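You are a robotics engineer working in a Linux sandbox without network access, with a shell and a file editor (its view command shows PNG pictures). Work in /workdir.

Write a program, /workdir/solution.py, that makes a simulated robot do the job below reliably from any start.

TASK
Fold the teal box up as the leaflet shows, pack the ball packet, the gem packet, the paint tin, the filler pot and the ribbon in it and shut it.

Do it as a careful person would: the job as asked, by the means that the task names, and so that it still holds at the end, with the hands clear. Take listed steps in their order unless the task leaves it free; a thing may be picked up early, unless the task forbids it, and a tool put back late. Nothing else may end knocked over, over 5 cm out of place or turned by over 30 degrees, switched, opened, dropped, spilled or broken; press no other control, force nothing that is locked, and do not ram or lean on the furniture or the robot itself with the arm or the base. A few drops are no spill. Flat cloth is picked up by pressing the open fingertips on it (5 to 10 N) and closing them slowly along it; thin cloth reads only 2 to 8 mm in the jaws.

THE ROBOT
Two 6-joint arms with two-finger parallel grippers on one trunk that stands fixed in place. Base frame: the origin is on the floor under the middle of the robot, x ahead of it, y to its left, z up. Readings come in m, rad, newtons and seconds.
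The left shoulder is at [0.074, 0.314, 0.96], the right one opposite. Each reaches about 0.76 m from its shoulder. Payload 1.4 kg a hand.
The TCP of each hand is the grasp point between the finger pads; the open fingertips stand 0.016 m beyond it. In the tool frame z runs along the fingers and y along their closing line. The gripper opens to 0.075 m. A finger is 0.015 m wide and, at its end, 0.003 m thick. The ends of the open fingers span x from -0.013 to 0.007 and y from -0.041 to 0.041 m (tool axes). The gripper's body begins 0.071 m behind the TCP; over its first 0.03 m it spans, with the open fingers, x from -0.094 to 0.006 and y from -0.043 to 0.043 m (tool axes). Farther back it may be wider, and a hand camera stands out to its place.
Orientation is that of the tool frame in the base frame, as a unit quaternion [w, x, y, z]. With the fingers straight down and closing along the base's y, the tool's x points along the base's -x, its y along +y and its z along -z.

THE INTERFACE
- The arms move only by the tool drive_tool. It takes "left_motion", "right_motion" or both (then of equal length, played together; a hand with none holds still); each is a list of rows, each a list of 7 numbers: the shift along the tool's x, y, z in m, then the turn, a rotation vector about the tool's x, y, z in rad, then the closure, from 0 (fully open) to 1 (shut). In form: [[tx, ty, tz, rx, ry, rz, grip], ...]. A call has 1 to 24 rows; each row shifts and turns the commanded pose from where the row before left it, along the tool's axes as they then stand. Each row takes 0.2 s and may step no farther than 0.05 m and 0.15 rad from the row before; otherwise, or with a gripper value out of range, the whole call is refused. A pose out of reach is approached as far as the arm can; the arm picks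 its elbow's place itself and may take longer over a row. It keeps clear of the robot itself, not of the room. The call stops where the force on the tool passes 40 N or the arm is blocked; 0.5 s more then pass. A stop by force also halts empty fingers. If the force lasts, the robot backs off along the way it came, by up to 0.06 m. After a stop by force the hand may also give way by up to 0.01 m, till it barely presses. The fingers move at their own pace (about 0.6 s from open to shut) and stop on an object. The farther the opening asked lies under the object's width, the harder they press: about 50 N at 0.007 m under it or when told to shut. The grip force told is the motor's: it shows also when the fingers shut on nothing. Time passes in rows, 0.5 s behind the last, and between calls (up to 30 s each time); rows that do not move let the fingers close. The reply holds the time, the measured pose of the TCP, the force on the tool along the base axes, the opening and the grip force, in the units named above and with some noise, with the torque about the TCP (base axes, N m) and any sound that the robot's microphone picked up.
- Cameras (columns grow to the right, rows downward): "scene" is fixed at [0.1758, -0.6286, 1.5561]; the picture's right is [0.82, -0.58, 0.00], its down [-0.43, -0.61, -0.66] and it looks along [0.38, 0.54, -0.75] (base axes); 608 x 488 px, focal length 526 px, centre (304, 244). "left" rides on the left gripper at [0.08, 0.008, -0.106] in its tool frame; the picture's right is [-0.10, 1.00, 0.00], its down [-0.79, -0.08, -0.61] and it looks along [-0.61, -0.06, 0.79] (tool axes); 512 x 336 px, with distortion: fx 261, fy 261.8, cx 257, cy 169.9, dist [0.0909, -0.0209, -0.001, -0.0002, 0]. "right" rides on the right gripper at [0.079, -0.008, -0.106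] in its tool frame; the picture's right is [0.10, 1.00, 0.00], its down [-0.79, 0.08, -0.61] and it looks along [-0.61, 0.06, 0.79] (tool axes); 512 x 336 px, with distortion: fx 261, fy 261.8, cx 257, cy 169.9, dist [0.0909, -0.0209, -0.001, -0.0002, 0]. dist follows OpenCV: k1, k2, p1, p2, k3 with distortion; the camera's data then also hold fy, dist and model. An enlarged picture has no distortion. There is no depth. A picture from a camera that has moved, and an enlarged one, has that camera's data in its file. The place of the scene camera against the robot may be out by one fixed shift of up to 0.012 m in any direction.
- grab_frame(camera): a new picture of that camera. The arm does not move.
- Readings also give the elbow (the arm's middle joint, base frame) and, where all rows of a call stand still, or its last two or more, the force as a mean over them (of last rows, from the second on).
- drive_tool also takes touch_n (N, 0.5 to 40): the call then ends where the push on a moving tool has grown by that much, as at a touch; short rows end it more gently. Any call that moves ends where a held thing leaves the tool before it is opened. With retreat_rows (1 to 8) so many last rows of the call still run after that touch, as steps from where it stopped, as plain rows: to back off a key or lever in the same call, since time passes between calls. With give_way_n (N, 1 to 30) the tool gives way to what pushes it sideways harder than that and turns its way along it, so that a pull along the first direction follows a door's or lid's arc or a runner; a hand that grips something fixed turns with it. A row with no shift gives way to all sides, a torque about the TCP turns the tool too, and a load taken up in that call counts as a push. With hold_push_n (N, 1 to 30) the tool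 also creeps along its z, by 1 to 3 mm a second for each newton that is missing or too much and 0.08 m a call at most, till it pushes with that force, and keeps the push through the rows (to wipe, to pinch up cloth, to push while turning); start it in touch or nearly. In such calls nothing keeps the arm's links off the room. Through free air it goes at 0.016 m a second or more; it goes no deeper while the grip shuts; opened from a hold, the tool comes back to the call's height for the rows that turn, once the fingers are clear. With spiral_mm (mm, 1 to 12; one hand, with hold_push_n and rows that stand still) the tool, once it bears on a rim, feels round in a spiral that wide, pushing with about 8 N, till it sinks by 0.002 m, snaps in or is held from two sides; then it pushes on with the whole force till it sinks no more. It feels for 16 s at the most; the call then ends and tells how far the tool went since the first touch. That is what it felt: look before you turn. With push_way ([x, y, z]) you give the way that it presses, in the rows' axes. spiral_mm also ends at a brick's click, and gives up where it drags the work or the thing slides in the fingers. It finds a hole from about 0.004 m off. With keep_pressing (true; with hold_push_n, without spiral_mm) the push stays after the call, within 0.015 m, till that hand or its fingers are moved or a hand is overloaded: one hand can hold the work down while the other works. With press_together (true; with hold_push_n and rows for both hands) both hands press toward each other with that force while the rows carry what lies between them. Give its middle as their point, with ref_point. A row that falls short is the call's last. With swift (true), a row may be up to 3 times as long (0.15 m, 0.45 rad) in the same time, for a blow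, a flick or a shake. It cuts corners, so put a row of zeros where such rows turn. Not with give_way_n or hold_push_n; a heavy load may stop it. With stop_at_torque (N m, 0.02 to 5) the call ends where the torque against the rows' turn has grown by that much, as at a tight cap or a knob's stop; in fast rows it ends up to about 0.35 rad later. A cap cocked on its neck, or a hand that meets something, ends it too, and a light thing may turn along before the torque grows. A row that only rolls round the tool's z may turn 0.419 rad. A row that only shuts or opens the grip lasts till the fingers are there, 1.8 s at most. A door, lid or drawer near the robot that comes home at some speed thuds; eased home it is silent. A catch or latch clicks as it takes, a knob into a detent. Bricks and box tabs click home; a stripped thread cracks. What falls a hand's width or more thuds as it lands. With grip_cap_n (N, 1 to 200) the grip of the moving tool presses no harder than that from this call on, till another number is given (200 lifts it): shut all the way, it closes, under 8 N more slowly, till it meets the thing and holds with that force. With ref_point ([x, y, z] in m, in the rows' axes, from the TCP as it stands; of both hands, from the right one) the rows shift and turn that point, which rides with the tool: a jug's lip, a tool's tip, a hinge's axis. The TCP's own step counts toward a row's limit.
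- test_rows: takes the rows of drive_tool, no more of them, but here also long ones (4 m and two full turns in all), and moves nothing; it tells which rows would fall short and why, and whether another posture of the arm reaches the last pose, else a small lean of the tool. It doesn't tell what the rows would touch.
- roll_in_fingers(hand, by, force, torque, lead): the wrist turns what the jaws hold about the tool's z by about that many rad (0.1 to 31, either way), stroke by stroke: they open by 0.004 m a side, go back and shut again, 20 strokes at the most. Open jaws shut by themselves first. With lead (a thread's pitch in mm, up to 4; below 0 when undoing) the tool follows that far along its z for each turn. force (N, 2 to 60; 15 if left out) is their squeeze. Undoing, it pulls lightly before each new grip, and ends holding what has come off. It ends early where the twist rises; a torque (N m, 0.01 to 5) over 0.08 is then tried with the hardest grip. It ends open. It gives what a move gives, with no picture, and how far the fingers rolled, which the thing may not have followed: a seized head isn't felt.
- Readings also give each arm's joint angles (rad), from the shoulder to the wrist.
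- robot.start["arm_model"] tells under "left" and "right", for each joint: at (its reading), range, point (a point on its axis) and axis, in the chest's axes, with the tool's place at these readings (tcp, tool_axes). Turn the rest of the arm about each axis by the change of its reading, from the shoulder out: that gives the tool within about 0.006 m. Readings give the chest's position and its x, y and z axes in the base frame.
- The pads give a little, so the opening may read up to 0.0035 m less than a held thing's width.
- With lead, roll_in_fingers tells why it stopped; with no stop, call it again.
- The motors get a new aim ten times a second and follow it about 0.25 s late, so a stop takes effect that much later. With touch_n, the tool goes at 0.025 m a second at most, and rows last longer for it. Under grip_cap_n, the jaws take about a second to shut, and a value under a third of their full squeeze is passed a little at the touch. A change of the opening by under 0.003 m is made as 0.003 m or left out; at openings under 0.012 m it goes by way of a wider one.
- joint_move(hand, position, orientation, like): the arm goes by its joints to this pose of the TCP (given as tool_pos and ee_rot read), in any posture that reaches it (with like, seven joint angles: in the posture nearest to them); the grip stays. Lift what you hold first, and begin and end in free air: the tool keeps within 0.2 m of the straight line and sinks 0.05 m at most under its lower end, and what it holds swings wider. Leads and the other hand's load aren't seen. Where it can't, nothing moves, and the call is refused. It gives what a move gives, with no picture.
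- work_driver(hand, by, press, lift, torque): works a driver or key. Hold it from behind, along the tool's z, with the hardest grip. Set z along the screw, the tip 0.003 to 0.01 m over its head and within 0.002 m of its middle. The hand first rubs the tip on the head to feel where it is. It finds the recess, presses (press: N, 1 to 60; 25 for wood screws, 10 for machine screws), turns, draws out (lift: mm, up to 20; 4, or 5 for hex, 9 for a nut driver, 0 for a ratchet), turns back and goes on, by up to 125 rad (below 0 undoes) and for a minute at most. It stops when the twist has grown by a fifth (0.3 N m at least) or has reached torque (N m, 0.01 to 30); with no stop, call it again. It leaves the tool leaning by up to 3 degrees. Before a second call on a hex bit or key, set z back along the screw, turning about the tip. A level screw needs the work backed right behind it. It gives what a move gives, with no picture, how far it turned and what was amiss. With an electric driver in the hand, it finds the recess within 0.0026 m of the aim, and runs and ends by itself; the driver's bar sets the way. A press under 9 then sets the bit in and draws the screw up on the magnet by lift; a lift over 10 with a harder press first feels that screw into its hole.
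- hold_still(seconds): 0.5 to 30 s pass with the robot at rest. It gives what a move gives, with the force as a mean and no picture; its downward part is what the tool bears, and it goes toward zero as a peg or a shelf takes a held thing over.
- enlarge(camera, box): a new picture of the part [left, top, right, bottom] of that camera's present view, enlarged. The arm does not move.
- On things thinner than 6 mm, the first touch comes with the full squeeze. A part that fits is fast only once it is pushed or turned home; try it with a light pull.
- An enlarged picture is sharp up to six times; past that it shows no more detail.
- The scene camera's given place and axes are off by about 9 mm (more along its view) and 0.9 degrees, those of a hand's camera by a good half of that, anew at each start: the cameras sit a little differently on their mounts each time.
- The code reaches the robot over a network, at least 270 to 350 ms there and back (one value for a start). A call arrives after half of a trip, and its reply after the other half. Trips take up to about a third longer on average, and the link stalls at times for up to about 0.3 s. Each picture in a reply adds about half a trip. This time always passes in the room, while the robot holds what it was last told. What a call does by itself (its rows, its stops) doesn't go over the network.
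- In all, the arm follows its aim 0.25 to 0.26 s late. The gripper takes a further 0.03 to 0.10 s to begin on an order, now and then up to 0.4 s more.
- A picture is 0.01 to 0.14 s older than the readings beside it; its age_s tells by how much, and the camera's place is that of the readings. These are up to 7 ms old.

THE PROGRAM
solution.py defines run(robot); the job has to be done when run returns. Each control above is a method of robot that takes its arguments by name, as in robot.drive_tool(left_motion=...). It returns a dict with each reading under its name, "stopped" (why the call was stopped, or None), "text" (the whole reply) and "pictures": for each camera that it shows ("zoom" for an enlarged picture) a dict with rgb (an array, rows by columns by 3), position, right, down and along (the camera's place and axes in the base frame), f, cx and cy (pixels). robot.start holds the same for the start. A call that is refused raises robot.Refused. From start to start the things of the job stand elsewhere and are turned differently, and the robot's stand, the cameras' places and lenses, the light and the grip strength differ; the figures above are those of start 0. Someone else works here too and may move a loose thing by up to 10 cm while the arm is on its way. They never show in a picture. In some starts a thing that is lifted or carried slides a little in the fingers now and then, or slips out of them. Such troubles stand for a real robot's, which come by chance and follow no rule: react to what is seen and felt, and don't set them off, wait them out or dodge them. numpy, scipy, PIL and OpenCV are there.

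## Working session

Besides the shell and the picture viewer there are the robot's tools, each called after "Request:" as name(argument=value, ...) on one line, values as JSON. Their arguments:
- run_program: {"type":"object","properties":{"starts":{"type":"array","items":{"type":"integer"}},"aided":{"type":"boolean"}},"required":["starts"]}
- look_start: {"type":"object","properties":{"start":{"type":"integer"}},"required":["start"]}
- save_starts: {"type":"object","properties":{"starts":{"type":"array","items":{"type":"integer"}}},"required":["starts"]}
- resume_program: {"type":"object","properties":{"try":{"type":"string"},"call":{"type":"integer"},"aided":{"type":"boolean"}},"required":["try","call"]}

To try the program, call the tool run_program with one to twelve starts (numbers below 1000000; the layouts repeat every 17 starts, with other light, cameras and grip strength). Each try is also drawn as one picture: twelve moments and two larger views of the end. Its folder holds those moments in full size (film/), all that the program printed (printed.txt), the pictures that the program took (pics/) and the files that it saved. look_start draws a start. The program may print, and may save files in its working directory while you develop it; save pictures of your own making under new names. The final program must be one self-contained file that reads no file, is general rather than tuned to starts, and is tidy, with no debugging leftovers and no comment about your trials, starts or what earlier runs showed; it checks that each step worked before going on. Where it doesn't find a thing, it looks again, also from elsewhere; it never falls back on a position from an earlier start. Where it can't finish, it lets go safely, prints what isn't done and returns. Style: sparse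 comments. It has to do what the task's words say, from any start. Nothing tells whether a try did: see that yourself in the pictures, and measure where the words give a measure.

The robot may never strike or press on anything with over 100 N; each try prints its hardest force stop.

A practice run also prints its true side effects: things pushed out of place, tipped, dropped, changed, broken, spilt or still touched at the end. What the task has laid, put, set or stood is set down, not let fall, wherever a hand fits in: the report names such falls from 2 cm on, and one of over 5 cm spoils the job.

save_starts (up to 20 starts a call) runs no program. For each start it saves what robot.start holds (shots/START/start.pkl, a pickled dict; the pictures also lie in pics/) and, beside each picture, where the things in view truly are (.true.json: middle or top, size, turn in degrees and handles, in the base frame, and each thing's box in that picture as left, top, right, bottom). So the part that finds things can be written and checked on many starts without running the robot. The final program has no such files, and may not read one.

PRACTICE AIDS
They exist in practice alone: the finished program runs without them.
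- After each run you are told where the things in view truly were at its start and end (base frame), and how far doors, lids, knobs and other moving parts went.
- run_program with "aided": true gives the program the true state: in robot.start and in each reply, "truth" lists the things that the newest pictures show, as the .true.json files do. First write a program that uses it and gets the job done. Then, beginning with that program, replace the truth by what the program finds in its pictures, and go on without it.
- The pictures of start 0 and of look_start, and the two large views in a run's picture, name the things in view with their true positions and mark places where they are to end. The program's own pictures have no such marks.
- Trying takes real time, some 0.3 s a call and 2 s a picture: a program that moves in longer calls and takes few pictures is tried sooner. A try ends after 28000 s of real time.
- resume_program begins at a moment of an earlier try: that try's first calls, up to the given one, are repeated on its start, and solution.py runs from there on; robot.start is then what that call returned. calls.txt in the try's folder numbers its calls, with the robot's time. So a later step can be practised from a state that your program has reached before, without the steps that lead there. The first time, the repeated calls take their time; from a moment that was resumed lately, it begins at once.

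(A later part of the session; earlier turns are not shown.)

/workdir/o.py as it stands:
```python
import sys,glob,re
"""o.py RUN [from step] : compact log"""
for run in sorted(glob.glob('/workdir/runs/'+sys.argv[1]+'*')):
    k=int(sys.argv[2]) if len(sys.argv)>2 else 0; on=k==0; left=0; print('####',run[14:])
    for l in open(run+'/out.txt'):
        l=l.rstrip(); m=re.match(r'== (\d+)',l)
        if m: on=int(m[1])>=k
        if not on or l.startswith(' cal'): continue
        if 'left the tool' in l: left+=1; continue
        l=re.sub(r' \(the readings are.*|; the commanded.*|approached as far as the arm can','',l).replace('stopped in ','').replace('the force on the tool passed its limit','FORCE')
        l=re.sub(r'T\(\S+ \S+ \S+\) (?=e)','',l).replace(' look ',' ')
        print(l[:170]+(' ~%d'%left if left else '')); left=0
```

```bash
cd /workdir && ls && wc -l src/*.py && cat mk.py && grep -n "unsure" src/*.py
```

```text
__pycache__
calls.py
cl.sh
dev.py
glib.py
hk.py
lk.py
mk.py
o.py
o.sh
old
pics
runs
sab.py
sheet.py
shots
solution.py
src
start0
sub.py
tlib.py
   151 src/a_kin.py
   119 src/b_box.py
   248 src/c_see.py
   294 src/d_arm.py
   185 src/e_watch.py
   227 src/f_fold.py
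   323 src/g_build.py
   333 src/h_pack.py
   240 src/i_shut.py
    61 src/j_run.py
  2181 total
#!/usr/bin/env python3
"""mk.py [-r run state] [-u until] [-v level] [extra.py]: dev build; mk.py final: plain build"""
import sys,glob,base64,zlib,pickle,py_compile
a=sys.argv[1:]; s=''.join(open(f).read() for f in sorted(glob.glob('/workdir/src/*.py')))
if a!=['final']:
    s+=open('/workdir/dev.py').read()
    while a:
        k=a.pop(0)
        if k=='-r':
            pre=a.pop(0); st=a.pop(0)
            for run in sorted(glob.glob('/workdir/runs/'+pre+'*')):
                if not glob.glob(run+'/state%s.pkl'%st): continue
                b=open(run+'/state%s.pkl'%st,'rb').read()
                s+='RESUME.append(%r)\n'%base64.b64encode(zlib.compress(b)).decode(); print('resume',run,'call',pickle.loads(b)[0])
        elif k=='-u': s+='UNTIL=%s\n'%a.pop(0)
        elif k=='-v': s+='VERBOSE=%s\n'%a.pop(0)
        else: s+=open(k).read()
if a==['final']:
    import re; s=re.sub(r'(?m)^ *say\(.*\n','',s).replace('item.score, ','_, ')
open('/workdir/solution.py','w').write(s); py_compile.compile('/workdir/solution.py',doraise=True)
src/c_see.py:187:def swung(box, view, unsure):
src/c_see.py:190:        return box.folded(dict(zip(unsure, angles)))
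src/c_see.py:192:    search = differential_evolution(lambda angles: -view.agreement(folded(angles)), list(unsure.values()),
src/c_see.py:193:                                    maxiter=5 * len(unsure), popsize=12, tol=0, seed=0, polish=False)
src/c_see.py:195:    for i, (crease, (low, high)) in enumerate(unsure.items()):
src/c_see.py:196:        panels = [n for n in NAMES if crease in lineage(n) and not set(list(unsure)[i + 1:]) & set(lineage(n))]
src/c_see.py:229:def find_box(box, view, unsure=None, play=LYING, span=0.13, turn=0.6, reaches=(12, 8, 5, 3, 2, 2)):
src/c_see.py:230:    """Fits the box near where it was, else farther off; unsure gives the range of creases that have moved."""
src/c_see.py:231:    unsure = unsure or {}
src/c_see.py:232:    settled = [n for n in NAMES if not set(lineage(n)) & set(unsure)]
src/c_see.py:233:    slack = {n: 2 for n in CREASES if abs(box.fold[n]) > 5} | dict.fromkeys(unsure, 8)
src/c_see.py:237:        if not unsure:
src/c_see.py:239:        found = swung(fit.box if fit.count > 30 else box.moved(pose), view, unsure)
src/e_watch.py:59:        self.unsure, self.rivals = {}, []
src/e_watch.py:68:        """A height that clears the box, wherever its unsure creases stand."""
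src/e_watch.py:69:        ranges = itertools.product(*(np.linspace(low, high, 4) for low, high in self.unsure.values()))
src/e_watch.py:70:        boxes = [self.box.folded(dict(zip(self.unsure, angles))) for angles in ranges]
src/e_watch.py:72:        return max(TABLE + 0.085, top + (0.02 if self.unsure else 0.035))
src/e_watch.py:88:        states = [({}, self.unsure), *self.rivals]
src/e_watch.py:89:        tried = [(find_box(self.levelled().folded(fold), view, unsure), unsure) for fold, unsure in states]
src/e_watch.py:91:        fits = [fit for fit, unsure in tried if fit.good and fit.merit > enough and all(map(fit.shows, unsure))]
src/e_watch.py:93:            self.box, self.unsure, self.rivals = max(fits, key=lambda fit: fit.merit).box, {}, []
src/e_watch.py:99:        fit = find_box(self.levelled(), self.scene(), self.unsure, play, 0.25, 0.8)
src/e_watch.py:106:            crease = next(reversed(self.unsure), "base")
src/e_watch.py:136:                before = None if self.unsure else self.box.pose
src/f_fold.py:167:            self.unsure = {"back": (0, 36)} if self.box.fold["back"] > 3 and "back" in lineage(name) else {}
src/f_fold.py:168:            self.unsure[name] = max(-4, angle - 15), 110
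src/g_build.py:72:            self.unsure = {side: (55, 100), name: (0, 125)}
src/g_build.py:117:            self.unsure = {"front": (0, 75), "top": (0, 15)}
src/g_build.py:159:            self.unsure = {"front": (10, 75), "top": (0, 90)}
src/g_build.py:202:        self.box, self.unsure = before.folded(self.TRAY), {"front": (20, 95)}
src/g_build.py:260:                    self.box, self.unsure = self.box.folded({"top": 55}), {"inner": (0, 100)}
src/g_build.py:269:                self.box, self.unsure, self.rivals = self.box.folded(self.TRAY), {}, []
src/g_build.py:293:            self.unsure = {"back": (0, 45)}
src/i_shut.py:54:            self.unsure = {"back": (0, 60), "lid": (min(lid, 0) - 3, max(lid, 10) + 5), "flap": (min(flap, 50) - 10, 95)}
src/i_shut.py:96:        self.unsure = {"back": (15, 92), "lid": (-4, 90), "flap": (15, 100)}
src/i_shut.py:112:            self.unsure = {name: (50, 100)}
src/i_shut.py:114:            self.unsure = {}
src/i_shut.py:213:        if self.unsure:
```

```bash
cd /workdir && cat src/e_watch.py src/f_fold.py
```

```text
class Ground:
    """Where the table is free, by the votes of several views."""

    CELL = 0.005
    XS, YS = np.arange(0.15, 0.75, CELL), np.arange(-0.7, 0.4, CELL)

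    def __init__(self, views):
        points = np.stack(np.broadcast_arrays(self.XS[:, None], self.YS, TABLE), -1)
        red, _, blue = np.moveaxis([view.rgb for view in views], -1, 0)
        warmth = (red - blue).clip(0) / np.sqrt(red + 10)
        flat = (warmth > 0.55 * np.percentile(warmth, 96)) | (np.array([view.teal for view in views]) > 0.15)
        past_fingers = cv2.erode(np.float32(np.sum(flat, 0) > 1), np.ones((7, 7)))
        seen = free = 0
        for view, mask in zip(views, flat):
            uv = view.project(points)
            steep = (view.eye[2] - TABLE) / np.linalg.norm(points - view.eye, axis=-1)
            vote = steep ** 8 * view.holds(uv) * sample(past_fingers, uv)
            seen, free = seen + vote, free + vote * sample(np.float32(mask), uv)
        self.blocked = cv2.medianBlur(np.float32(free < 0.55 * seen), 3)
        off_table = self.blocked[:, (self.YS > -0.45) & (self.YS < -0.08)].mean(1) > 0.25
        self.edge = self.XS[off_table & (self.XS < 0.42)].max(initial=0.15) + self.CELL / 2
        self.blocked[self.XS < self.edge + 0.015] = 0

    def spot(self, ideal, support, parts):
        """The spot nearest to the ideal one that is support behind the table's edge and has these rectangles free."""
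        def cost(spot):
            x, y = self.XS - spot[0], self.YS - spot[1]
            hits = sum(self.blocked[(x > x0) & (x < x1)][:, (y > y0) & (y < y1)].sum() for x0, x1, y0, y1 in parts)
            overhang = max(0, self.edge + support - spot[0])
            return 0.01 * hits + 30 * overhang + np.hypot(2 * (spot[0] - ideal[0]), spot[1] - ideal[1])

        shifts = itertools.product(np.arange(-0.04, 0.061, self.CELL), np.arange(-0.2, 0.001, self.CELL))
        return (*min((np.add(ideal, shift) for shift in shifts), key=cost), 0.0)


class Watch(Rig):
    """Keeps track of the box."""

    PARKS = {"left": (0.29, 0.48, 0.96), "right": (0.29, -0.48, 0.96)}
    # fingertips (x; y from the box's middle; height), the camera's side, and where the fingers point
    STUDIES = {
        "right": [(0.34, -0.02, 0.19, 180, 0.1, 0), (0.40, 0.03, 0.16, 250, 0, 0.2), (0.33, 0.08, 0.15, 215, 0.2, 0.4),
                  (0.45, 0.04, 0.13, 170, 0.45, 0), (0.40, 0.04, 0.11, 125, 0, -0.1), (0.38, -0.12, 0.17, 95, 0.1, -0.2),
                  (0.32, -0.13, 0.11, 150, -0.2, -0.2), (0.44, -0.18, 0.12, 190, 0.3, -0.3),
                  (0.36, -0.22, 0.12, 230, -0.3, 0), (0.44, -0.16, 0.15, 275, 0.3, 0.1),
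                  (0.35, -0.05, 0.11, 265, -0.35, 0.1), (0.32, -0.06, 0.12, 185, 0, 0.5)],
        "left": [(0.40, 0.24, 0.19, 90, 0.1, -0.35), (0.33, 0.16, 0.16, 130, 0.1, -0.1), (0.45, 0.20, 0.13, 60, 0, -0.3),
                 (0.42, 0.12, 0.12, 175, 0.3, -0.5), (0.32, 0.10, 0.13, 200, 0, -0.2), (0.34, 0.02, 0.15, 160, 0.3, -0.4),
                 (0.40, 0.06, 0.12, 100, 0.35, -0.3), (0.36, 0.24, 0.12, 105, -0.25, -0.1), (0.31, 0.17, 0.11, 170, -0.2, 0),
                 (0.44, 0.28, 0.13, 70, -0.1, -0.6)],
    }

    def __init__(self, robot):
        super().__init__(robot)
        self.box = Box(lying(0.43, -0.25, 0))
        # the range of each crease that has moved unseen, and other states that the box may have sprung to
        self.unsure, self.rivals = {}, []
        self.ground = self.scene_pose = self.home = None

    def scene(self):
        view = View(self.robot.grab_frame(camera="scene")["pictures"]["scene"])
        view.pose = view.read if self.scene_pose is None else self.scene_pose
        return view

    def clear_height(self):
        """A height that clears the box, wherever its unsure creases stand."""
        ranges = itertools.product(*(np.linspace(low, high, 4) for low, high in self.unsure.values()))
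        boxes = [self.box.folded(dict(zip(self.unsure, angles))) for angles in ranges]
        top = max(apply(T, corners)[:, 2].max() for box in boxes for T, corners in zip(box.frames.values(), HULLS))
        return max(TABLE + 0.085, top + (0.02 if self.unsure else 0.035))

    def go(self, hand, pose, width=None, over=None):
        self.travel(hand, pose, width, over or self.clear_height())

    def park(self, hand, over=None):
        pose = tool(-Z, -X, np.array(self.PARKS[hand.name]))
        if gap(pose, hand.want)[0] > 0.01:
            self.go(hand, pose, OPENING, over)

    def levelled(self):
        return self.box.moved(lying(*self.box.spot))

    def look(self, hand):
        """Takes the box's state from this hand's camera, if the picture settles it."""
        view = self.view(hand)
        states = [({}, self.unsure), *self.rivals]
        tried = [(find_box(self.levelled().folded(fold), view, unsure), unsure) for fold, unsure in states]
        enough = max(fit.merit for fit, _ in tried) - 20
        fits = [fit for fit, unsure in tried if fit.good and fit.merit > enough and all(map(fit.shows, unsure))]
        if fits:
            self.box, self.unsure, self.rivals = max(fits, key=lambda fit: fit.merit).box, {}, []
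        return bool(fits)

    def glance(self):
        """Takes the box's rough place from the scene camera."""
        play = LYING * [1, 1, 8, 1, 1, 1]
        fit = find_box(self.levelled(), self.scene(), self.unsure, play, 0.25, 0.8)
        if fit.count > 60 and fit.share > 0.5:
            self.box = self.box.moved(lying(*fit.box.spot))

    def search(self, hand):
        """Looks at the box from several sides until it is seen."""
        for _ in range(2):
            crease = next(reversed(self.unsure), "base")
            middle = apply(self.box.frames[crease], np.r_[PANELS[crease][3].mean(0), 0])
            middle = np.r_[(2 * middle[:2] + self.box.pose[:2, 3]) / 3, self.clear_height() + 0.04]
            steeper = 1.6 * max(0, middle[2] - TABLE - 0.15)
            for lean, distance in ((0.15 - steeper, 0.07), (0.4 - steeper, 0.14), (0.6 - steeper, 0.08)):
                poses = [tool(-Z - lean * side, side, middle + distance * side) for side in map(heading, np.arange(8) * np.pi / 4)]
                poses = [T for T in poses if hand.ease(T) > 0.03 and T[0, 3] < self.box.spot[0] + 0.08]
                for pose in sorted(poses, key=lambda T: gap(T, hand.want)[1]):
                    self.go(hand, pose, 0)
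                    if self.look(hand):
                        return
            self.glance()
        raise Trouble("the box can't be made out")

    def see(self, hand):
        if not self.look(hand):
            self.search(hand)

    def lies_at(self, spot, leeway):
        shift, turn = gap(self.box.pose, lying(*spot))
        return shift < leeway and turn < 6 * leeway

    def hover(self, hand, pose, width, over=None):
        """Goes to a pose that is a function of the box, and makes sure from there that the box is where it was."""
        for _ in range(5):
            if self.home and not self.lies_at(self.home, 0.03):
                raise Trouble("the box has been moved")
            aimed = pose()
            self.go(hand, aimed, width, over)
            if not self.look(hand):
                before = None if self.unsure else self.box.pose
                self.search(hand)
                if before is not None and gap(before, self.box.pose)[0] < 0.005:
                    self.go(hand, pose(), width, over)
                    return
            elif gap(aimed, pose())[0] < 0.015:
                return
        raise Trouble("the box doesn't stay in its place")

    def study(self, hand, leeway):
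        """Learns the arm's errors from many views of the box; leeway is how well its place is known."""
        views, sightings, spot = [], [], self.box.spot
        for x, y, z, cam, *lean in self.STUDIES[hand.name]:
            point = np.array([x, spot[1] + y, TABLE + z])
            out = unit((point - hand.chain.point[0]) * [1, 1, 0])
            poses = [tool([*lean, -1] + 0.12 * k * out, heading(cam * RAD), point - 0.025 * k * out) for k in range(4)]
            pose = hand.easiest(poses, lambda pose: [pose], 0.03)
            if hand.ease(pose) < 0.03:
                continue
            self.go(hand, pose, OPENING)
            views.append(self.view(hand))
            fit = find_box(self.box, views[-1], None, LOOSE, reaches=(40, 30, 20, 12, 8, 5, 3, 2, 2))
            if fit.good and fit.count > 75:
                sightings.append((views[-1], fit))
                if len(sightings) in (1, 4):
                    self.box = self.box.moved(lying(*hand.calibrate(sightings, spot, leeway)[0]))
        if len(sightings) < 6:
            raise Trouble("too few views show the box")
        spot, misses = hand.calibrate(sightings, spot, leeway)
        self.box = self.box.moved(lying(*spot))
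        if np.sort(misses)[-2] > 0.008:
            hand.errors = hand.PRIOR.copy()
            hand.yield_to_stop()
            raise Trouble("the views of the box disagree")
        for view in views:
            view.pose = hand.camera(view)
        return views

    def survey(self):
        self.park(self.left)
        self.glance()
        views = self.study(self.right, 0.03)
        for x, y, lean in ((0.37, 0.04, 0), (0.48, 0, 0.25), (0.47, -0.15, 0.2), (0.36, -0.3, -0.2)):
            self.go(self.right, tool([lean, 0, -1], -X, np.array([x, y, TABLE + 0.19])))
            views.append(self.view(self.right))
        self.ground = Ground(views)
        view = self.scene()
        fit = find_box(self.box, view, None, LOOSE * [0.4, 0.4, 0.4, 0.1, 0.1, 0.1])
        if fit.good:
            self.scene_pose = self.box.pose @ inv(fit.box.pose) @ view.pose


class Pinch:
    """Jaws that stand across a crease: one finger beside it, the other at the free panel's edge.

    A flat panel is rolled up a little by its edge, a half-raised one is hoisted into the jaws and turned,
    and a standing one is pushed over while its edge slides up the pad."""

    def __init__(self, box, crease, along, cam, goal=150, slant=4):
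        _, hinge, self.axis, outline = PANELS[crease]
        self.box, self.cam, self.goal = box, cam, goal * RAD
        self.out = np.cross(Z, self.axis)
        self.hinge = hinge + np.abs(self.axis) * along
        self.length = (outline @ self.out[:2]).max() - hinge @ self.out
        self.start = max(0, box.fold[crease]) * RAD
        sliding = self.start > 52 * RAD and goal > 130 and crease != "far"
        self.way = "roll" if self.start < 12 * RAD else "slide" if sliding else "hoist"
        span = self.length * np.cos(self.start) + CARD / 2 * np.sin(self.start)
        self.inset = {"roll": 0.003, "hoist": 0.005, "slide": min(0.044, 0.071 - span)}[self.way]
        self.force = box.pose[:3, :3] @ {"roll": -24 * Z - 3 * self.out, "hoist": -7 * Z, "slide": -21 * Z}[self.way]
        # a roll begins aslant, the outer finger lower by about the card's thickness
        self.upright = -slant * RAD if self.way == "roll" else 0
        self.wide = min(OPENING, self.inset + span + 0.006)
        self.side = -np.sign(np.cross(-Z, cam) @ self.out)

    def at(self, width):
        return TIP + Y * self.side * width / 2

    def pose(self, lean, width, height=0.0, sprung=0.0):
        """sprung is the share of its own slope that the lid still has."""
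        point = self.hinge - self.inset * self.out + Z * CARD / 2
        if point[1] < PANELS["back"][1][1]:
            point = apply(about(PANELS["back"][1], -X * sprung * self.box.fold["back"] * RAD), point)
        point[2] += height + 0.003 * max(0, np.sin(lean))
        return self.box.pose @ tool(np.sin(lean) * self.out - np.cos(lean) * Z, self.cam, point, self.at(width))

    def width(self, angle, lean):
        c, d, rest = CARD / 2, self.inset, angle - lean
        if rest < np.pi / 2:
            return self.length * np.cos(rest) + c * np.sin(rest) + d * np.cos(lean) - c * np.sin(lean)
        return (c + d * np.sin(angle) + c * np.cos(angle)) / np.sin(rest)

    def stroke(self, most):
        """Leans and openings that push a standing panel over."""
        goal = min(self.goal, np.arccos(np.clip((0.004 - self.inset * np.cos(most)) / self.length, -1, 1)) + most)
        angles = np.linspace(self.start, goal, 2 + int((goal - self.start) / (3 * RAD)))
        leans = np.clip((angles - max(self.start, 60 * RAD)) / 2.2, 0, most)
        return [(lean, self.width(angle, lean)) for angle, lean in zip(angles, leans)]

    def hoisted(self, angle):
        """Pose and opening of jaws that have the panel at this angle, its edge stuck to one pad."""
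        depth = min(self.length * np.sin(self.start) - CARD / 2, self.length / 2)
        a = min(angle, np.pi / 2)
        width = (depth * np.cos(a) + CARD) / np.sin(a)
        across = self.length * np.cos(a) + CARD / 2 * np.sin(a) - width / 2
        height = self.length * np.sin(max(self.start, min(a - 8 * RAD, 60 * RAD))) - depth
        point = self.hinge + across * self.out + Z * height
        return self.box.pose @ about(self.hinge, self.axis * (angle - a)) @ tool(-Z, self.cam, point), width

    def key_poses(self, lean):
        last = (self.hoisted((90 + lean) * RAD)[0] if self.way == "hoist"
                else (self.pose(lean * RAD, 0.06), self.force, self.at(0.06)))
        return [self.pose(0, OPENING, 0.08, 1), (self.pose(0, self.wide), self.force, self.at(self.wide)), last]


class Folder(Watch):
    """Folds single panels."""

    def __init__(self, robot):
        super().__init__(robot)
        self.held, self.lean = None, 0

    def seize(self):
        for _ in range(3):
            self.grip(self.right, 0)
            if 0.0003 < self.right.opening < 0.006:
                return
        raise Trouble("the card isn't in the fingers")

    def let_go(self, width=0.03, back=0.045):
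        self.grip(self.right, width)
        self.move(self.right, backed(self.right.want, back))
        self.drop_hold()

    def drop_hold(self):
        if self.held and not self.locked:
            self.box = self.box.folded(self.held[1])
        self.held = None

    @property
    def locked(self):
        return self.clicks >= 2

    def turn(self, pose, start, goal, rest):
        """Holds a seized panel bent for a while, and lets it back before letting go."""
        self.move(self.right, [pose(angle) for angle in np.linspace(start, goal, 16)], speed=0.08)
        self.wait(7)
        self.move(self.right, [pose(angle) for angle in np.linspace(goal, rest, 8)], speed=0.08)

    def roll(self, p, most):
        hand, lean = self.right, p.upright
        width = p.width(p.start, lean)
        self.move(hand, [p.pose(lean, width)] * 6, width - 0.008, p.force, p.at(width), cap=8)
        for _ in range(5):
            width = hand.opening
            self.move(hand, [p.pose(lean, width)] * 3, width - 0.004, p.force, p.at(width))
            if hand.squeeze > 14:
                break
        self.move(hand, [p.pose(most / 2, width), p.pose(most, width)], width - 0.009, p.force, p.at(width), turn=0.35, cap=16)
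        self.wait(6)
        self.release(p, most)

    def push_over(self, p, most):
        stroke = p.stroke(most)
        for part in (stroke[i:i + 12] for i in range(0, len(stroke), 12)):
            self.move(self.right, [p.pose(*way) for way in part], [width - 0.001 for _, width in part], p.force,
                      p.at(part[-1][1]), turn=0.15)
        self.wait(7)
        self.release(p, stroke[-1][0])

    def release(self, p, lean):
        widths = list(np.linspace(self.right.opening, OPENING, 5))
        self.move(self.right, [p.pose(lean, width) for width in widths], widths, 0.6 * p.force, self.right.at)
        self.move(self.right, [p.pose(lean, OPENING, 0.003), p.pose(0, OPENING, 0.006)])

    def hoist(self, p, most):
        angles = np.arctan(1 / np.linspace(1 / np.tan(p.start), 0.05, 12))
        low, high = ([p.hoisted(angle) for angle in part] for part in (angles[angles < 0.7], angles[angles >= 0.7]))
        if low:
            self.move(self.right, [pose for pose, _ in low], [width for _, width in low], p.force, speed=0.025)
        self.move(self.right, [pose for pose, _ in high], 0, 0.3 * p.force, speed=0.015, cap=15)
        self.move(self.right, self.right.want, cap=15)
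        self.seize()
        self.turn(lambda angle: p.hoisted(angle * RAD)[0], 90, min(p.goal / RAD, 90 + most / RAD), 85)
        self.grip(self.right, 0.04)

    def pinch(self, p):
        hand, lean = self.right, p.upright
        most = hand.easiest(range(57 if p.way == "hoist" else 36, 20, -3), p.key_poses, 0.035) * RAD
        slopes = np.linspace(1, 0, 5) if p.box.fold["back"] > 3 else [0]
        self.move(hand, p.pose(lean, p.wide, 0.058 if p.start > 0.2 else 0.03, slopes[0]), p.wide, settle=1)
        self.move(hand, [p.pose(lean, p.wide, 0.004, s) for s in slopes], speed=0.08, settle=2)
        self.move(hand, p.pose(lean, p.wide, -0.004), speed=0.03)
        try:
            self.move(hand, p.pose(lean, p.wide), force=p.force, at=p.at(p.wide))
            {"roll": self.roll, "hoist": self.hoist, "slide": self.push_over}[p.way](p, most)
        except Trouble as trouble:
            print(f"A pinch is broken off: {trouble}")
            self.move(hand, [raised(hand.want, 0.004)] * 3, min(OPENING, hand.opening + 0.03))
        shifts = [p.pose(0, 0, 0, s)[:3, 3] - p.pose(0, 0)[:3, 3] for s in slopes[::-1]]
        self.move(hand, [frame(None, shift) @ hand.want for shift in shifts], speed=0.08)
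        self.move(hand, [raised(hand.want, 0.03), p.pose(0, OPENING, 0.08, 1)], [hand.width, OPENING])

    def crease(self, name, site, least, wanted=0):
        """Bends a crease till it stays at the least angle, once more if it is short of the wanted one."""
        def plan():
            return Pinch(self.box, name, *site, slant=slant)

        for slant in (4, 3, 4, 2.2) * 3:
            self.hover(self.right, lambda: plan().pose(0, OPENING, 0.08, 1), OPENING)
            angle = self.box.fold[name]
            if angle >= max(least, wanted):
                return
            if self.box.spot[0] < self.ground.edge + 0.015:
                raise Trouble("the box is too near the table's edge")
            wanted *= angle < least
            self.unsure = {"back": (0, 36)} if self.box.fold["back"] > 3 and "back" in lineage(name) else {}
            self.unsure[name] = max(-4, angle - 15), 110
            self.pinch(plan())
        raise Trouble(f"the {name} panel doesn't stay up")

    def side_site(self, sides):
        options = [(side, (along, cam)) for along in (0, -0.04) for side in sides for cam in (-Y, Y)]
        return self.right.easiest(options, lambda o: Pinch(self.box, o[0], *o[1]).key_poses(33), 0.15)

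    def side_grip(self, side, along, tilt, cam, angle=None):
        """The pose in the box's frame of a hand that holds a side wall by its faces."""
        s = SIDES[side]
        grip = tool([-s * np.cos(tilt * RAD), np.sin(tilt * RAD), 0], cam, np.array([s * 0.1095, along, 0]))
        return Box(np.eye(4), {side: self.box.fold[side] if angle is None else angle}).frames[side] @ grip

    def take_side(self, grips, *poses):
        """Seizes a side wall in the easiest of these ways, given the poses that the box is to have."""
        def key_poses(how):
            grip = self.side_grip(*how, 89)
            return [backed(self.box.pose @ grip, 0.05)] + [T @ grip for T in (self.box.pose, *poses)]

        def entry(angle):
            return self.box.pose @ frame(self.side_grip(side, *how, angle)[:3, :3], self.side_grip(side, *how)[:3, 3])

        side, *how = self.right.easiest(list(itertools.product(*grips)), key_poses, 0.1)
        angle = self.right.easiest((None, 89, 100), lambda angle: [backed(entry(angle), 0.05)], 0.02)
        self.hover(self.right, lambda: backed(entry(angle), 0.05), 0.036)
        self.move(self.right, entry(angle), settle=1)
        self.seize()
        self.held = self.side_grip(side, *how, 89), {side: self.box.fold[side]}
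        self.box = self.box.folded({side: 89})
        self.carry(np.eye(4))

    def carry(self, *tilts, speed=0.06):
        """Moves the box in the right hand through these poses, given in the frame in which it lies."""
        self.move(self.right, [self.box.pose @ T @ self.held[0] for T in tilts], speed=speed, turn=5 * speed, settle=1)

    def slide(self, spot):
        self.box, self.home = self.box.moved(lying(*spot)), None
        self.carry(np.eye(4))

    def bring(self, spot, sides=tuple(SIDES), leeway=0.012):
        """Slides the box to a spot by a side wall that stands."""
        self.home = None
        for more in (0, 0.003, 0.006, 0.009):
            if self.lies_at(spot, leeway + more):
                self.home = spot
                return
            self.park(self.left)
            self.take_side([sides, (0, -0.04), (0, 20), (-Y, Y)], lying(*spot), raised(lying(*spot), 0.05))
            self.slide(spot)
            self.let_go()
            self.see(self.right)
        raise Trouble("the box can't be brought to a free spot")

    def flat_spot(self, support=0.045):
        return self.ground.spot((0.40, -0.17), support, [(-0.14, 0.147, -0.15, 0.15), (-0.09, 0.09, 0.15, 0.22),
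                                                         (-0.06, 0.13, 0.22, 0.27), (-0.13, 0.135, -0.35, -0.15)])

    def tray_spot(self, support=0.06):
        return self.ground.spot((0.39, -0.03), support, [(-0.095, 0.105, -0.15, 0.15), (-0.13, 0.135, -0.35, -0.15)])
```

```bash
cd /workdir && cat src/i_shut.py src/j_run.py sab.py sub.py; sed -n 180,248p src/c_see.py
```

```text
class Closer(Packer):
    """Shuts the lid with the right hand while the left one steadies the box."""

    LID = "back", "lid", "flap"
    # beyond this angle the lid's crease is too weak to take the back wall along
    BENT = 16

    def steady(self):
        """The left hand holds the box down with the front wall's top edge in the gap between its fingers."""
        def pose(y, z):
            return self.astride([-0.045, y, z], 58, 0.013, 1)

        for _ in range(3):
            self.hover(self.left, lambda: pose(0.125, 0.095), 0.013)
            self.move(self.left, pose(0.098, 0.051), settle=2)
            self.move(self.left, pose(0.084, 0.051), speed=0.03, settle=1)
            self.move(self.left, pose(0.084, 0.038), speed=0.03)
            self.move(self.left, pose(0.085, 0.042), force=-9 * Z - Y)
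            say('steady', (apply(inv(self.box.pose) @ self.left.pose, TIP) * 1e3))
            if self.left.pose[2, 3] > self.left.want[2, 3] - 0.012:
                return
            self.unsteady()
        raise Trouble("the box can't be steadied")

    def unsteady(self):
        self.move(self.left, self.left.want)
        self.move(self.left, raised(backed(self.left.want, 0.04), 0.015))

    def prop(self):
        """Leads the lid by its flap till it rests high enough for a finger to get behind it, with the flap half folded."""
        def pose(angles, lean):
            grip = tool([np.sin(lean * RAD), np.cos(lean * RAD), 0], -X, np.array([0.025, -0.325, 0]))
            return self.box.folded(dict(zip(self.LID, angles))).frames["flap"] @ grip

        def now():
            return [self.box.fold[name] for name in self.LID]

        def key_poses(lean):
            return backed(pose(now(), lean), 0.06), pose(now(), lean), pose(goal, lean)

        for _ in range(5):
            back, lid, flap = now()
            bent = lid > self.BENT
            if back + 0.75 * lid > (45 if bent else 15) and 48 < flap < 76:
                return
            crease = np.interp(flap, (66, 72, 93), (66, 52, 35))
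            goal = (33, 15, 120) if flap <= 48 else (84 - lid * bent, lid * bent, crease)
            lean = self.right.easiest((15, 22, 30, 38, 48, 58), key_poses)
            self.hover(self.right, lambda: key_poses(lean)[0], 0.04)
            self.move(self.right, pose(now(), lean), settle=1)
            start, end = now(), (max(30, 0.8 * back), 0.7 * lid, 62)
            self.unsure = {"back": (0, 60), "lid": (min(lid, 0) - 3, max(lid, 10) + 5), "flap": (min(flap, 50) - 10, 95)}
            self.grip(self.right, 0.015)
            self.seize()
            self.move(self.right, [pose(angles, lean) for angles in np.linspace(start, goal, 10)], force=-2 * Y, speed=0.1)
            say('goal', goal, lean)
            self.wait(6)
            self.move(self.right, [pose(angles, lean) for angles in np.linspace(goal, end, 8)], speed=0.1)
            self.let_go(0.04, 0.06)
            self.box = self.box.folded(dict(zip(self.LID, end)))
            self.see(self.right)
        raise Trouble("the lid can't be set up for shutting")

    def on_lid(self, back, lid, tilt, depth=22):
        """The open right hand whose rear finger pushes the lid: by its edge while that is low, then on its outer face."""
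        panel = Box(np.eye(4), {"back": back, "lid": lid}).frames["lid"]
        if back + lid < 90 - tilt:
            point = apply(panel, [0, -0.3034, -CARD / 2]) - rot(X * tilt * RAD) @ Z * depth / 1000
        else:
            point = apply(panel, [0, depth / 1000 - 0.3024, -CARD / 2])
        return self.astride(point, -tilt, OPENING, -1, self.lean)

    def tucking(self, lid, tilt, flap, lever, slack=0):
        """Pose and opening of the right hand with one finger on the flap and the other on the lid, or slack from it."""
        frames = Box(np.eye(4), {"back": 85, "lid": lid, "flap": flap}).frames
        point = apply(frames["flap"], [0.01, -0.3024 - lever / 1000, -CARD / 2])
        normal, across = frames["lid"][:3, 2], rot(X * tilt * RAD) @ -Y
        width = (apply(frames["lid"], [0, -0.25, -CARD / 2]) - point) @ normal / (across @ normal)
        width = min(OPENING, width + slack / 1000)
        return self.astride(point, -tilt, width, 1, self.lean), width

    def pushing(self, back, lid):
        slopes = 109, 124, 134, 144, 151
        tilt, depth = (np.interp(back + lid, slopes, values) for values in ((35, 30, 22, 12, 5), (22, 25, 30, 32, 35)))
        return self.on_lid(back, lid, tilt, depth)

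    @property
    def slope(self):
        return self.box.fold["back"] + self.box.fold["lid"]

    def lose_lid(self):
        """From here on the lid may stand anywhere, with its flap free or tucked in."""
        self.box = self.box.folded({"back": 60, "lid": 45})
        self.unsure = {"back": (15, 92), "lid": (-4, 90), "flap": (15, 100)}
        self.rivals = [({"back": 88, "flap": 89, "near wing": 89, "far wing": 89}, {"lid": (70, 96)})]

    def held_up(self, limit):
        lag = self.right.pose[2, 3] - self.right.want[2, 3]
        say('lag', lag)
        return lag > limit

    def overhead(self):
        return raised(self.tucking(71, -9, 114, 25)[0], 0.02)

    def mend_ears(self):
        """Twists a back ear in again that stands out after the packing."""
        self.go(self.right, self.overhead(), OPENING)
        ears = [side + " back ear" for side in SIDES]
        for name in ears:
            self.unsure = {name: (50, 100)}
            self.look(self.right)
            self.unsure = {}
        for name in ears:
            if self.box.fold[name] < 78:
                self.ear(name, 78, 110)

    def swing_lid(self):
        def behind():
            return self.pushing(self.box.fold["back"], self.box.fold["lid"]) @ frame(None, -0.015 * Y)

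        self.hover(self.right, lambda: backed(behind(), 0.06), OPENING)
        self.move(self.right, behind(), speed=0.08, settle=1)
        back, lid = self.box.fold["back"], max(0, self.box.fold["lid"])
        way = [(angle, lid) for angle in np.arange(89, back, -10)[::-1]] + [(89, angle) for angle in np.arange(62, lid, -9)[::-1]]
        self.lose_lid()
        self.move(self.right, [self.pushing(*angles) for angles in way], speed=0.08, settle=1)

    def shove_lid(self):
        """Shut fingers push at the root of a bent lid to raise the back wall, then slide up the lid."""
        def pose(back, lid, lever, lean, width=0.0):
            panel = Box(np.eye(4), {"back": back, "lid": lid}).frames["lid"]
            tilt = np.interp(back + lid, (60, 100), (55, 35))
            return self.astride(apply(panel, [0, -0.1397 - lever, -0.004]), -tilt, width, -1, lean)

        def way_in(lean):
            behind = pose(back, lid, 0.015, lean) @ frame(None, -0.02 * Y)
            return backed(behind, 0.09), behind

        back, lid = self.box.fold["back"], min(self.box.fold["lid"], 62)
        lean = self.right.easiest((self.lean, 22, 30), way_in)
        self.go(self.right, way_in(lean)[0], 0)
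        self.move(self.right, way_in(lean)[1], speed=0.08, settle=1)
        self.lose_lid()
        self.move(self.right, [pose(angle, lid, 0.015, lean) for angle in np.linspace(back, 92, 5)], speed=0.05, settle=1)
        say('root', lean)
        way = (91, max(lid, 56), 0.04, lean), (89, 64, 0.08, self.lean), (89, 64, 0.128, self.lean)
        self.move(self.right, [pose(*step) for step in way], speed=0.05, settle=1)
        say('slid')
        widths = list(np.linspace(0, OPENING, 6))
        self.move(self.right, [pose(*way[-1], width) for width in widths], widths)

    def turn_lid(self):
        # the flap is tucked by what is seen from where the hand then is, as the arm's errors change with its posture
        self.hover(self.right, self.overhead, OPENING)
        from_above = self.box.pose
        if self.box.fold["lid"] > self.BENT:
            self.shove_lid()
        else:
            self.swing_lid()
        if self.held_up(0.012):
            raise Trouble("the wings don't go in")
        if gap(from_above, self.box.pose)[0] < 0.016:
            self.box = self.box.moved(from_above)

    def curl(self, steps):
        for step in steps:
            pose, width = self.tucking(*step)
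            self.move(self.right, [pose] * 2, width, -1.5 * Y * (step[2] > 90), speed=0.04, settle=2)
            say('tuck', step)

    def tuck(self):
        """Curls the flap under, so that it enters behind the front wall as the lid comes down."""
        for more, afresh in ((0, True), (8, False), (16, False), (10, True), (20, False)):
            if afresh:
                self.move(self.right, self.pushing(89, 62), speed=0.04)
                self.curl([(66, 0, 66, 34), (67, -4, 83, 28), (69, -7, 100, 25), (71, -9, 114 + more, 25), (74, -10, 117 + more, 24)])
            else:
                # a flap that has landed on the wall stays there till it is shoved off
                self.curl([(78, -10, flap, 27, 12) for flap in (75, 95, 110, 117 + more)])
            self.curl([(78, -10, 117 + more, 24), (82, -10, 116 + more, 20)])
            if more or not self.held_up(0.007):
                self.curl([(84, -10, 113, 18)])
                self.move(self.right, self.on_lid(89, 80, -5, 52), OPENING, speed=0.04, settle=1)
                self.move(self.right, self.on_lid(89, 85, 10, 52), speed=0.04)
                if not self.held_up(0.007):
                    return
            self.move(self.right, self.on_lid(89, 75, -10, 52), OPENING, speed=0.04, settle=1)
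        raise Trouble("the flap doesn't go in")

    def press(self):
        for step in ((89, 87, 15), (90, 90, 15), (90, 92, 15)):
            self.move(self.right, self.on_lid(*step, 52), speed=0.04, settle=1)
            if self.held_up(0.015):
                raise Trouble("the lid doesn't go down")
        self.wait(15)
        self.move(self.right, raised(self.right.want, 0.09), speed=0.04)

    def choose_lean(self):
        """The hand leans outwards as far as the arm's length asks for."""
        def key_poses(lean):
            self.lean = lean
            curls = (66, 0, 66, 34), (71, -9, 114, 25), (78, -10, 125, 27, 12), (82, -10, 116, 20)
            poses = [self.pushing(25, 0), self.pushing(89, 10), self.pushing(89, 62), self.on_lid(89, 75, -10, 52)]
            return poses + [(self.tucking(*curl)[0], -1.5 * Y) for curl in curls]

        self.lean = self.right.easiest((0, 8, 14, 20), key_poses, 0.1)

    def shut(self):
        hand = self.right
        self.home = None
        if self.unsure:
            self.search(hand)
        if self.slope > 175:
            return
        fresh = self.box.fold["lid"] < 38 and self.slope < 100
        if fresh:
            self.bring(self.tray_spot(0.082))
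        self.park(hand)
        self.choose_lean()
        self.steady()
        if fresh:
            self.mend_ears()
        else:
            self.lose_lid()
            self.search(hand)
        if self.slope < 168:
            self.prop()
            self.turn_lid()
            self.tuck()
        else:
            self.go(hand, raised(self.on_lid(89, 81, 10, 52), 0.02), OPENING)
            self.lose_lid()
        self.press()
        self.unsteady()
        self.park(self.left, TABLE + 0.11)
        self.search(hand)
        if self.slope < 175:
            raise Trouble("the lid doesn't stay shut")


class Job(Closer):
    def steps(self):
        return [("finding the box", self.survey),
                ("the side walls", self.sides),
                ("gauging the left arm", self.gauge_left),
                ("the ears", self.ears),
                ("the front wall", self.front),
                ("the wall's top", self.top),
                ("the inner wall", self.tray),
                ("the back wall", self.back),
                ("the wings and the flap", self.wings),
                ("packing", self.pack),
                ("shutting the lid", self.shut)]

    def rescue(self):
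        """Draws back a box that only the left hand keeps from falling off the table."""
        if self.home and self.left.force.any() and self.box.spot[0] < self.ground.edge + 0.02:
            spot, self.home = self.home, None
            try:
                self.take_side([SIDES, (0, -0.04), (0, 20), (-Y, Y)], lying(*spot))
                self.park(self.left)
                self.slide(spot)
                self.let_go()
            except (Trouble, self.robot.Refused) as trouble:
                print(f"The box can't be drawn back from the edge: {trouble}")

    def withdraw(self):
        """Lets go and lifts both hands clear."""
        waiting = list(self.hands)
        for hand in self.hands[::-1] * 3:
            if hand in waiting:
                try:
                    if apply(hand.want, TIP)[2] < self.clear_height():
                        self.travel(hand, hand.want, min(OPENING, hand.opening + 0.02))
                    self.park(hand)
                    waiting.remove(hand)
                except Trouble as trouble:
                    print(f"The {hand.name} hand can't withdraw: {trouble}")
        self.drop_hold()

    def attempt(self, name, step):
        for _ in range(5):
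            try:
                step()
                return True
            except (Trouble, self.robot.Refused) as trouble:
                print(f"Trouble with {name}: {trouble}")
                self.rescue()
                self.withdraw()
        return False


def run(robot):
    job = Job(robot)
    steps = job.steps()
    while steps and job.attempt(*steps[0]):
        steps.pop(0)
    job.withdraw()
    print("Not done: " + ", ".join(name for name, _ in steps) if steps else "The box is folded, packed and shut.")

_tuck=Closer.tuck; _prop=Closer.prop; SPOILT=[]
def kind(self):
    b=[t for t in self.robot.start['truth'] if t['name']=='teal box'][0]
    return int(abs(self.robot.start['right_tool_pos'][0])*1e4+abs(b['centre'][1])*1e3)%5
def prop(self):
    _prop(self)
    if SPOILT or kind(self)<2: return
    SPOILT.append(1); print('SPOIL flat')
    def pose(a): return self.box.folded(dict(zip(self.LID,a))).frames["flap"]@tool([np.sin(.35),np.cos(.35),0],-X,np.array([0.025,-0.325,0]))
    now=lambda:[self.box.fold[n] for n in self.LID]
    self.hover(self.right,lambda:backed(pose(now()),.06),.04); self.move(self.right,pose(now()),settle=1); a=now()
    self.grip(self.right,.015); self.seize(); g=(35,0,18)
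    self.move(self.right,[pose(x) for x in np.linspace(a,g,8)],speed=.1); self.wait(4)
    e=(a[0],a[1],36); self.move(self.right,[pose(x) for x in np.linspace(g,e,5)],speed=.1); self.let_go(.04,.06)
    self.box=self.box.folded({'flap':36}); say('flattened')
def tuck(self):
    if SPOILT: return _tuck(self)
    SPOILT.append(1); print('SPOIL',kind(self))
    if kind(self)==0: raise Trouble('spoilt on purpose')
    self.move(self.right, self.on_lid(89, 80, -5, 52), OPENING, speed=0.04, settle=1)
    self.move(self.right, self.on_lid(89, 85, 10, 52), speed=0.04); say('spoilt')
Closer.tuck=tuck; Closer.prop=prop
def sub(f,a,b):
    f='/workdir/'+(f if '.' in f else [x for x in __import__('glob').glob('src/'+f+'_*',root_dir='/workdir')][0])
    s=open(f).read(); assert s.count(a)>=1,(f,a); open(f,'w').write(s.replace(a,b))

    def shows(self, crease):
        """Whether the edges that swing on this crease are where the fit has them, and settle its angle."""
        met = self.met[SWINGS[self.panel, CREASES.index(crease)]]
        return met.sum() >= 6 and met.mean() > 0.5 and self.doubt[6 + CREASES.index(crease)] < 3 * RAD


def swung(box, view, unsure):
    """The box with these creases at the angles in their ranges that suit the view best: by its shape, and by its edges."""
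    def folded(angles):
        return box.folded(dict(zip(unsure, angles)))

    search = differential_evolution(lambda angles: -view.agreement(folded(angles)), list(unsure.values()),
                                    maxiter=5 * len(unsure), popsize=12, tol=0, seed=0, polish=False)
    shaped = edged = folded(search.x)
    for i, (crease, (low, high)) in enumerate(unsure.items()):
        panels = [n for n in NAMES if crease in lineage(n) and not set(list(unsure)[i + 1:]) & set(lineage(n))]
        boxes = [edged.folded({crease: angle}) for angle in np.arange(low, high + 1, 1.5)]
        shapes = 0.01 * np.array([view.agreement(b) for b in boxes])
        edged = max(((shape + Rim(b, view, panels).score(view), b) for shape, b in zip(shapes, boxes)
                     if shape > shapes.max() - 3), key=lambda option: option[0])[1]
    return shaped, edged


def guesses(box, view, span, turn, count=5):
    """Poses on the table near the box's own at which its outline suits the view."""
    step = max(0.006, span / 14)
    zoom = view.f[0] / np.linalg.norm(view.eye - box.pose[:3, 3])
    rim = Rim(box, view, width=5 * zoom / 500)
    if len(rim.at) < 20:
        return []
    pick = np.linspace(0, len(rim.at) - 1, 120).astype(int)
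    at, across = rim.at[pick], view.rays(rim.normal[pick] + view.centre) - view.pose[:3, 2]
    across *= 0.8 * step / np.linalg.norm(across, axis=1)[:, None]
    teal = cv2.GaussianBlur((view.teal.clip(0.05, 0.3) - 0.05) * view.valid, (0, 0), 0.5 * step * zoom)
    shifts = np.array([(x, y, 0) for x in np.arange(-span, span + 1e-6, step) for y in np.arange(-span, span + 1e-6, step)])
    scored = []
    for yaw in np.arange(-turn, turn + 1e-6, step / 0.2):
        T = about(box.pose[:3, 3], Z * yaw)
        inner, outer = (view.project(apply(T, at + k * across) + shifts[:, None]) for k in (-1, 1))
        score = ((sample(teal, inner) - sample(teal, outer)) * view.holds(outer)).sum(1)
        scored += [(score[i], frame(None, shifts[i]) @ T @ box.pose) for i in np.argsort(-score)[:3]]
    poses = []
    for _, pose in sorted(scored, key=lambda s: -s[0]):
        if all(gap(pose, p)[0] > 2.5 * step or gap(pose, p)[1] > 12 * step for p in poses):
            poses.append(pose)
    return poses[:count]


def find_box(box, view, unsure=None, play=LYING, span=0.13, turn=0.6, reaches=(12, 8, 5, 3, 2, 2)):
    """Fits the box near where it was, else farther off; unsure gives the range of creases that have moved."""
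    unsure = unsure or {}
    settled = [n for n in NAMES if not set(lineage(n)) & set(unsure)]
    slack = {n: 2 for n in CREASES if abs(box.fold[n]) > 5} | dict.fromkeys(unsure, 8)

    def attempt(pose):
        fit = Fit(box.moved(pose), view, slack, play, reaches, settled)
        if not unsure:
            return fit
        found = swung(fit.box if fit.count > 30 else box.moved(pose), view, unsure)
        return max((Fit(b.moved(lying(*b.spot)), view, slack, play, (6, 4, 3, 2, 2)) for b in found), key=lambda f: f.merit)

    fits = [attempt(box.pose)]
    for reach, swing in ((0.03, 0.15), (span, turn)):
        if fits[0].good and fits[0].share > 0.7:
            break
        fits += [attempt(pose) for pose in guesses(box, view, reach, swing, 3)]
        fits.sort(key=lambda f: -f.merit)
    return fits[0]
```

```bash
cd /workdir && sed -n 275,323p src/g_build.py; ls runs | tail -12; python3 o.py 095_162 8 2>/dev/null | head -80
```

```text
            # the front wall stands only while the inner wall holds it
            if self.box.fold["front"] > 82:
                self.box = self.box.folded(self.TRAY)
                self.press_tabs()
            if self.locked or last and self.clicks and self.box.fold["front"] > 86:
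                self.box = self.box.folded({"top": 88, "inner": 91})
                return
        raise Trouble("the tabs don't click")

    def back(self):
        """Tips the tray over its back edge, so that the table folds the back wall."""
        for _ in range(3):
            if self.box.fold["back"] > 12:
                return
            self.bring(self.tray_spot())
            self.take_side([["near"], [-0.03], [-25], [-Y]])
            most = self.right.easiest(range(88, 66, -4), lambda angle: [self.box.pose @ tipped(angle) @ self.held[0]], 0.02)
            tilts = [tipped(angle) for angle in np.linspace(0, most, 13)]
            self.unsure = {"back": (0, 45)}
            self.carry(*tilts, speed=0.1)
            self.carry(*tilts[::-1], speed=0.1)
            self.let_go()
            self.see(self.right)
        raise Trouble("the back wall doesn't stay up")

    def hold_tray(self):
        """The left hand takes the front wall and holds the tray down."""
        self.hover(self.left, lambda: self.clamp(0.1, 0.05), OPENING)
        self.move(self.left, self.clamp(0.035, 0.03), 0.05, speed=0.08, settle=1)
        self.move(self.left, self.clamp(0.035, 0.009), 0.03, speed=0.05, settle=1)
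        self.grip(self.left, 0.004)
        if not 0.005 < self.left.opening < 0.014:
            raise Trouble("the front wall isn't in the fingers")
        self.move(self.left, self.left.want, force=-7 * Z)

    def release_tray(self):
        self.move(self.left, self.left.want)
        self.move(self.left, [self.clamp(0.035, 0.03), self.clamp(0.1, 0.04)], 0.05)

    def wings(self):
        self.bring(self.tray_spot(0.082), leeway=0.007)
        self.park(self.right)
        self.hold_tray()
        for wing in ("near wing", "far wing"):
            if self.box.fold[wing] < 84:
                self.crease(wing, (-0.235, -Y, 157), 84, 88)
        if self.box.fold["flap"] < 55:
            self.crease("flap", (-0.015, -X, 118), 55)
        self.release_tray()
092_start153
092_start154
093_start148
094_start148
095_start155
095_start156
095_start157
095_start158
095_start159
095_start160
095_start161
095_start162
```

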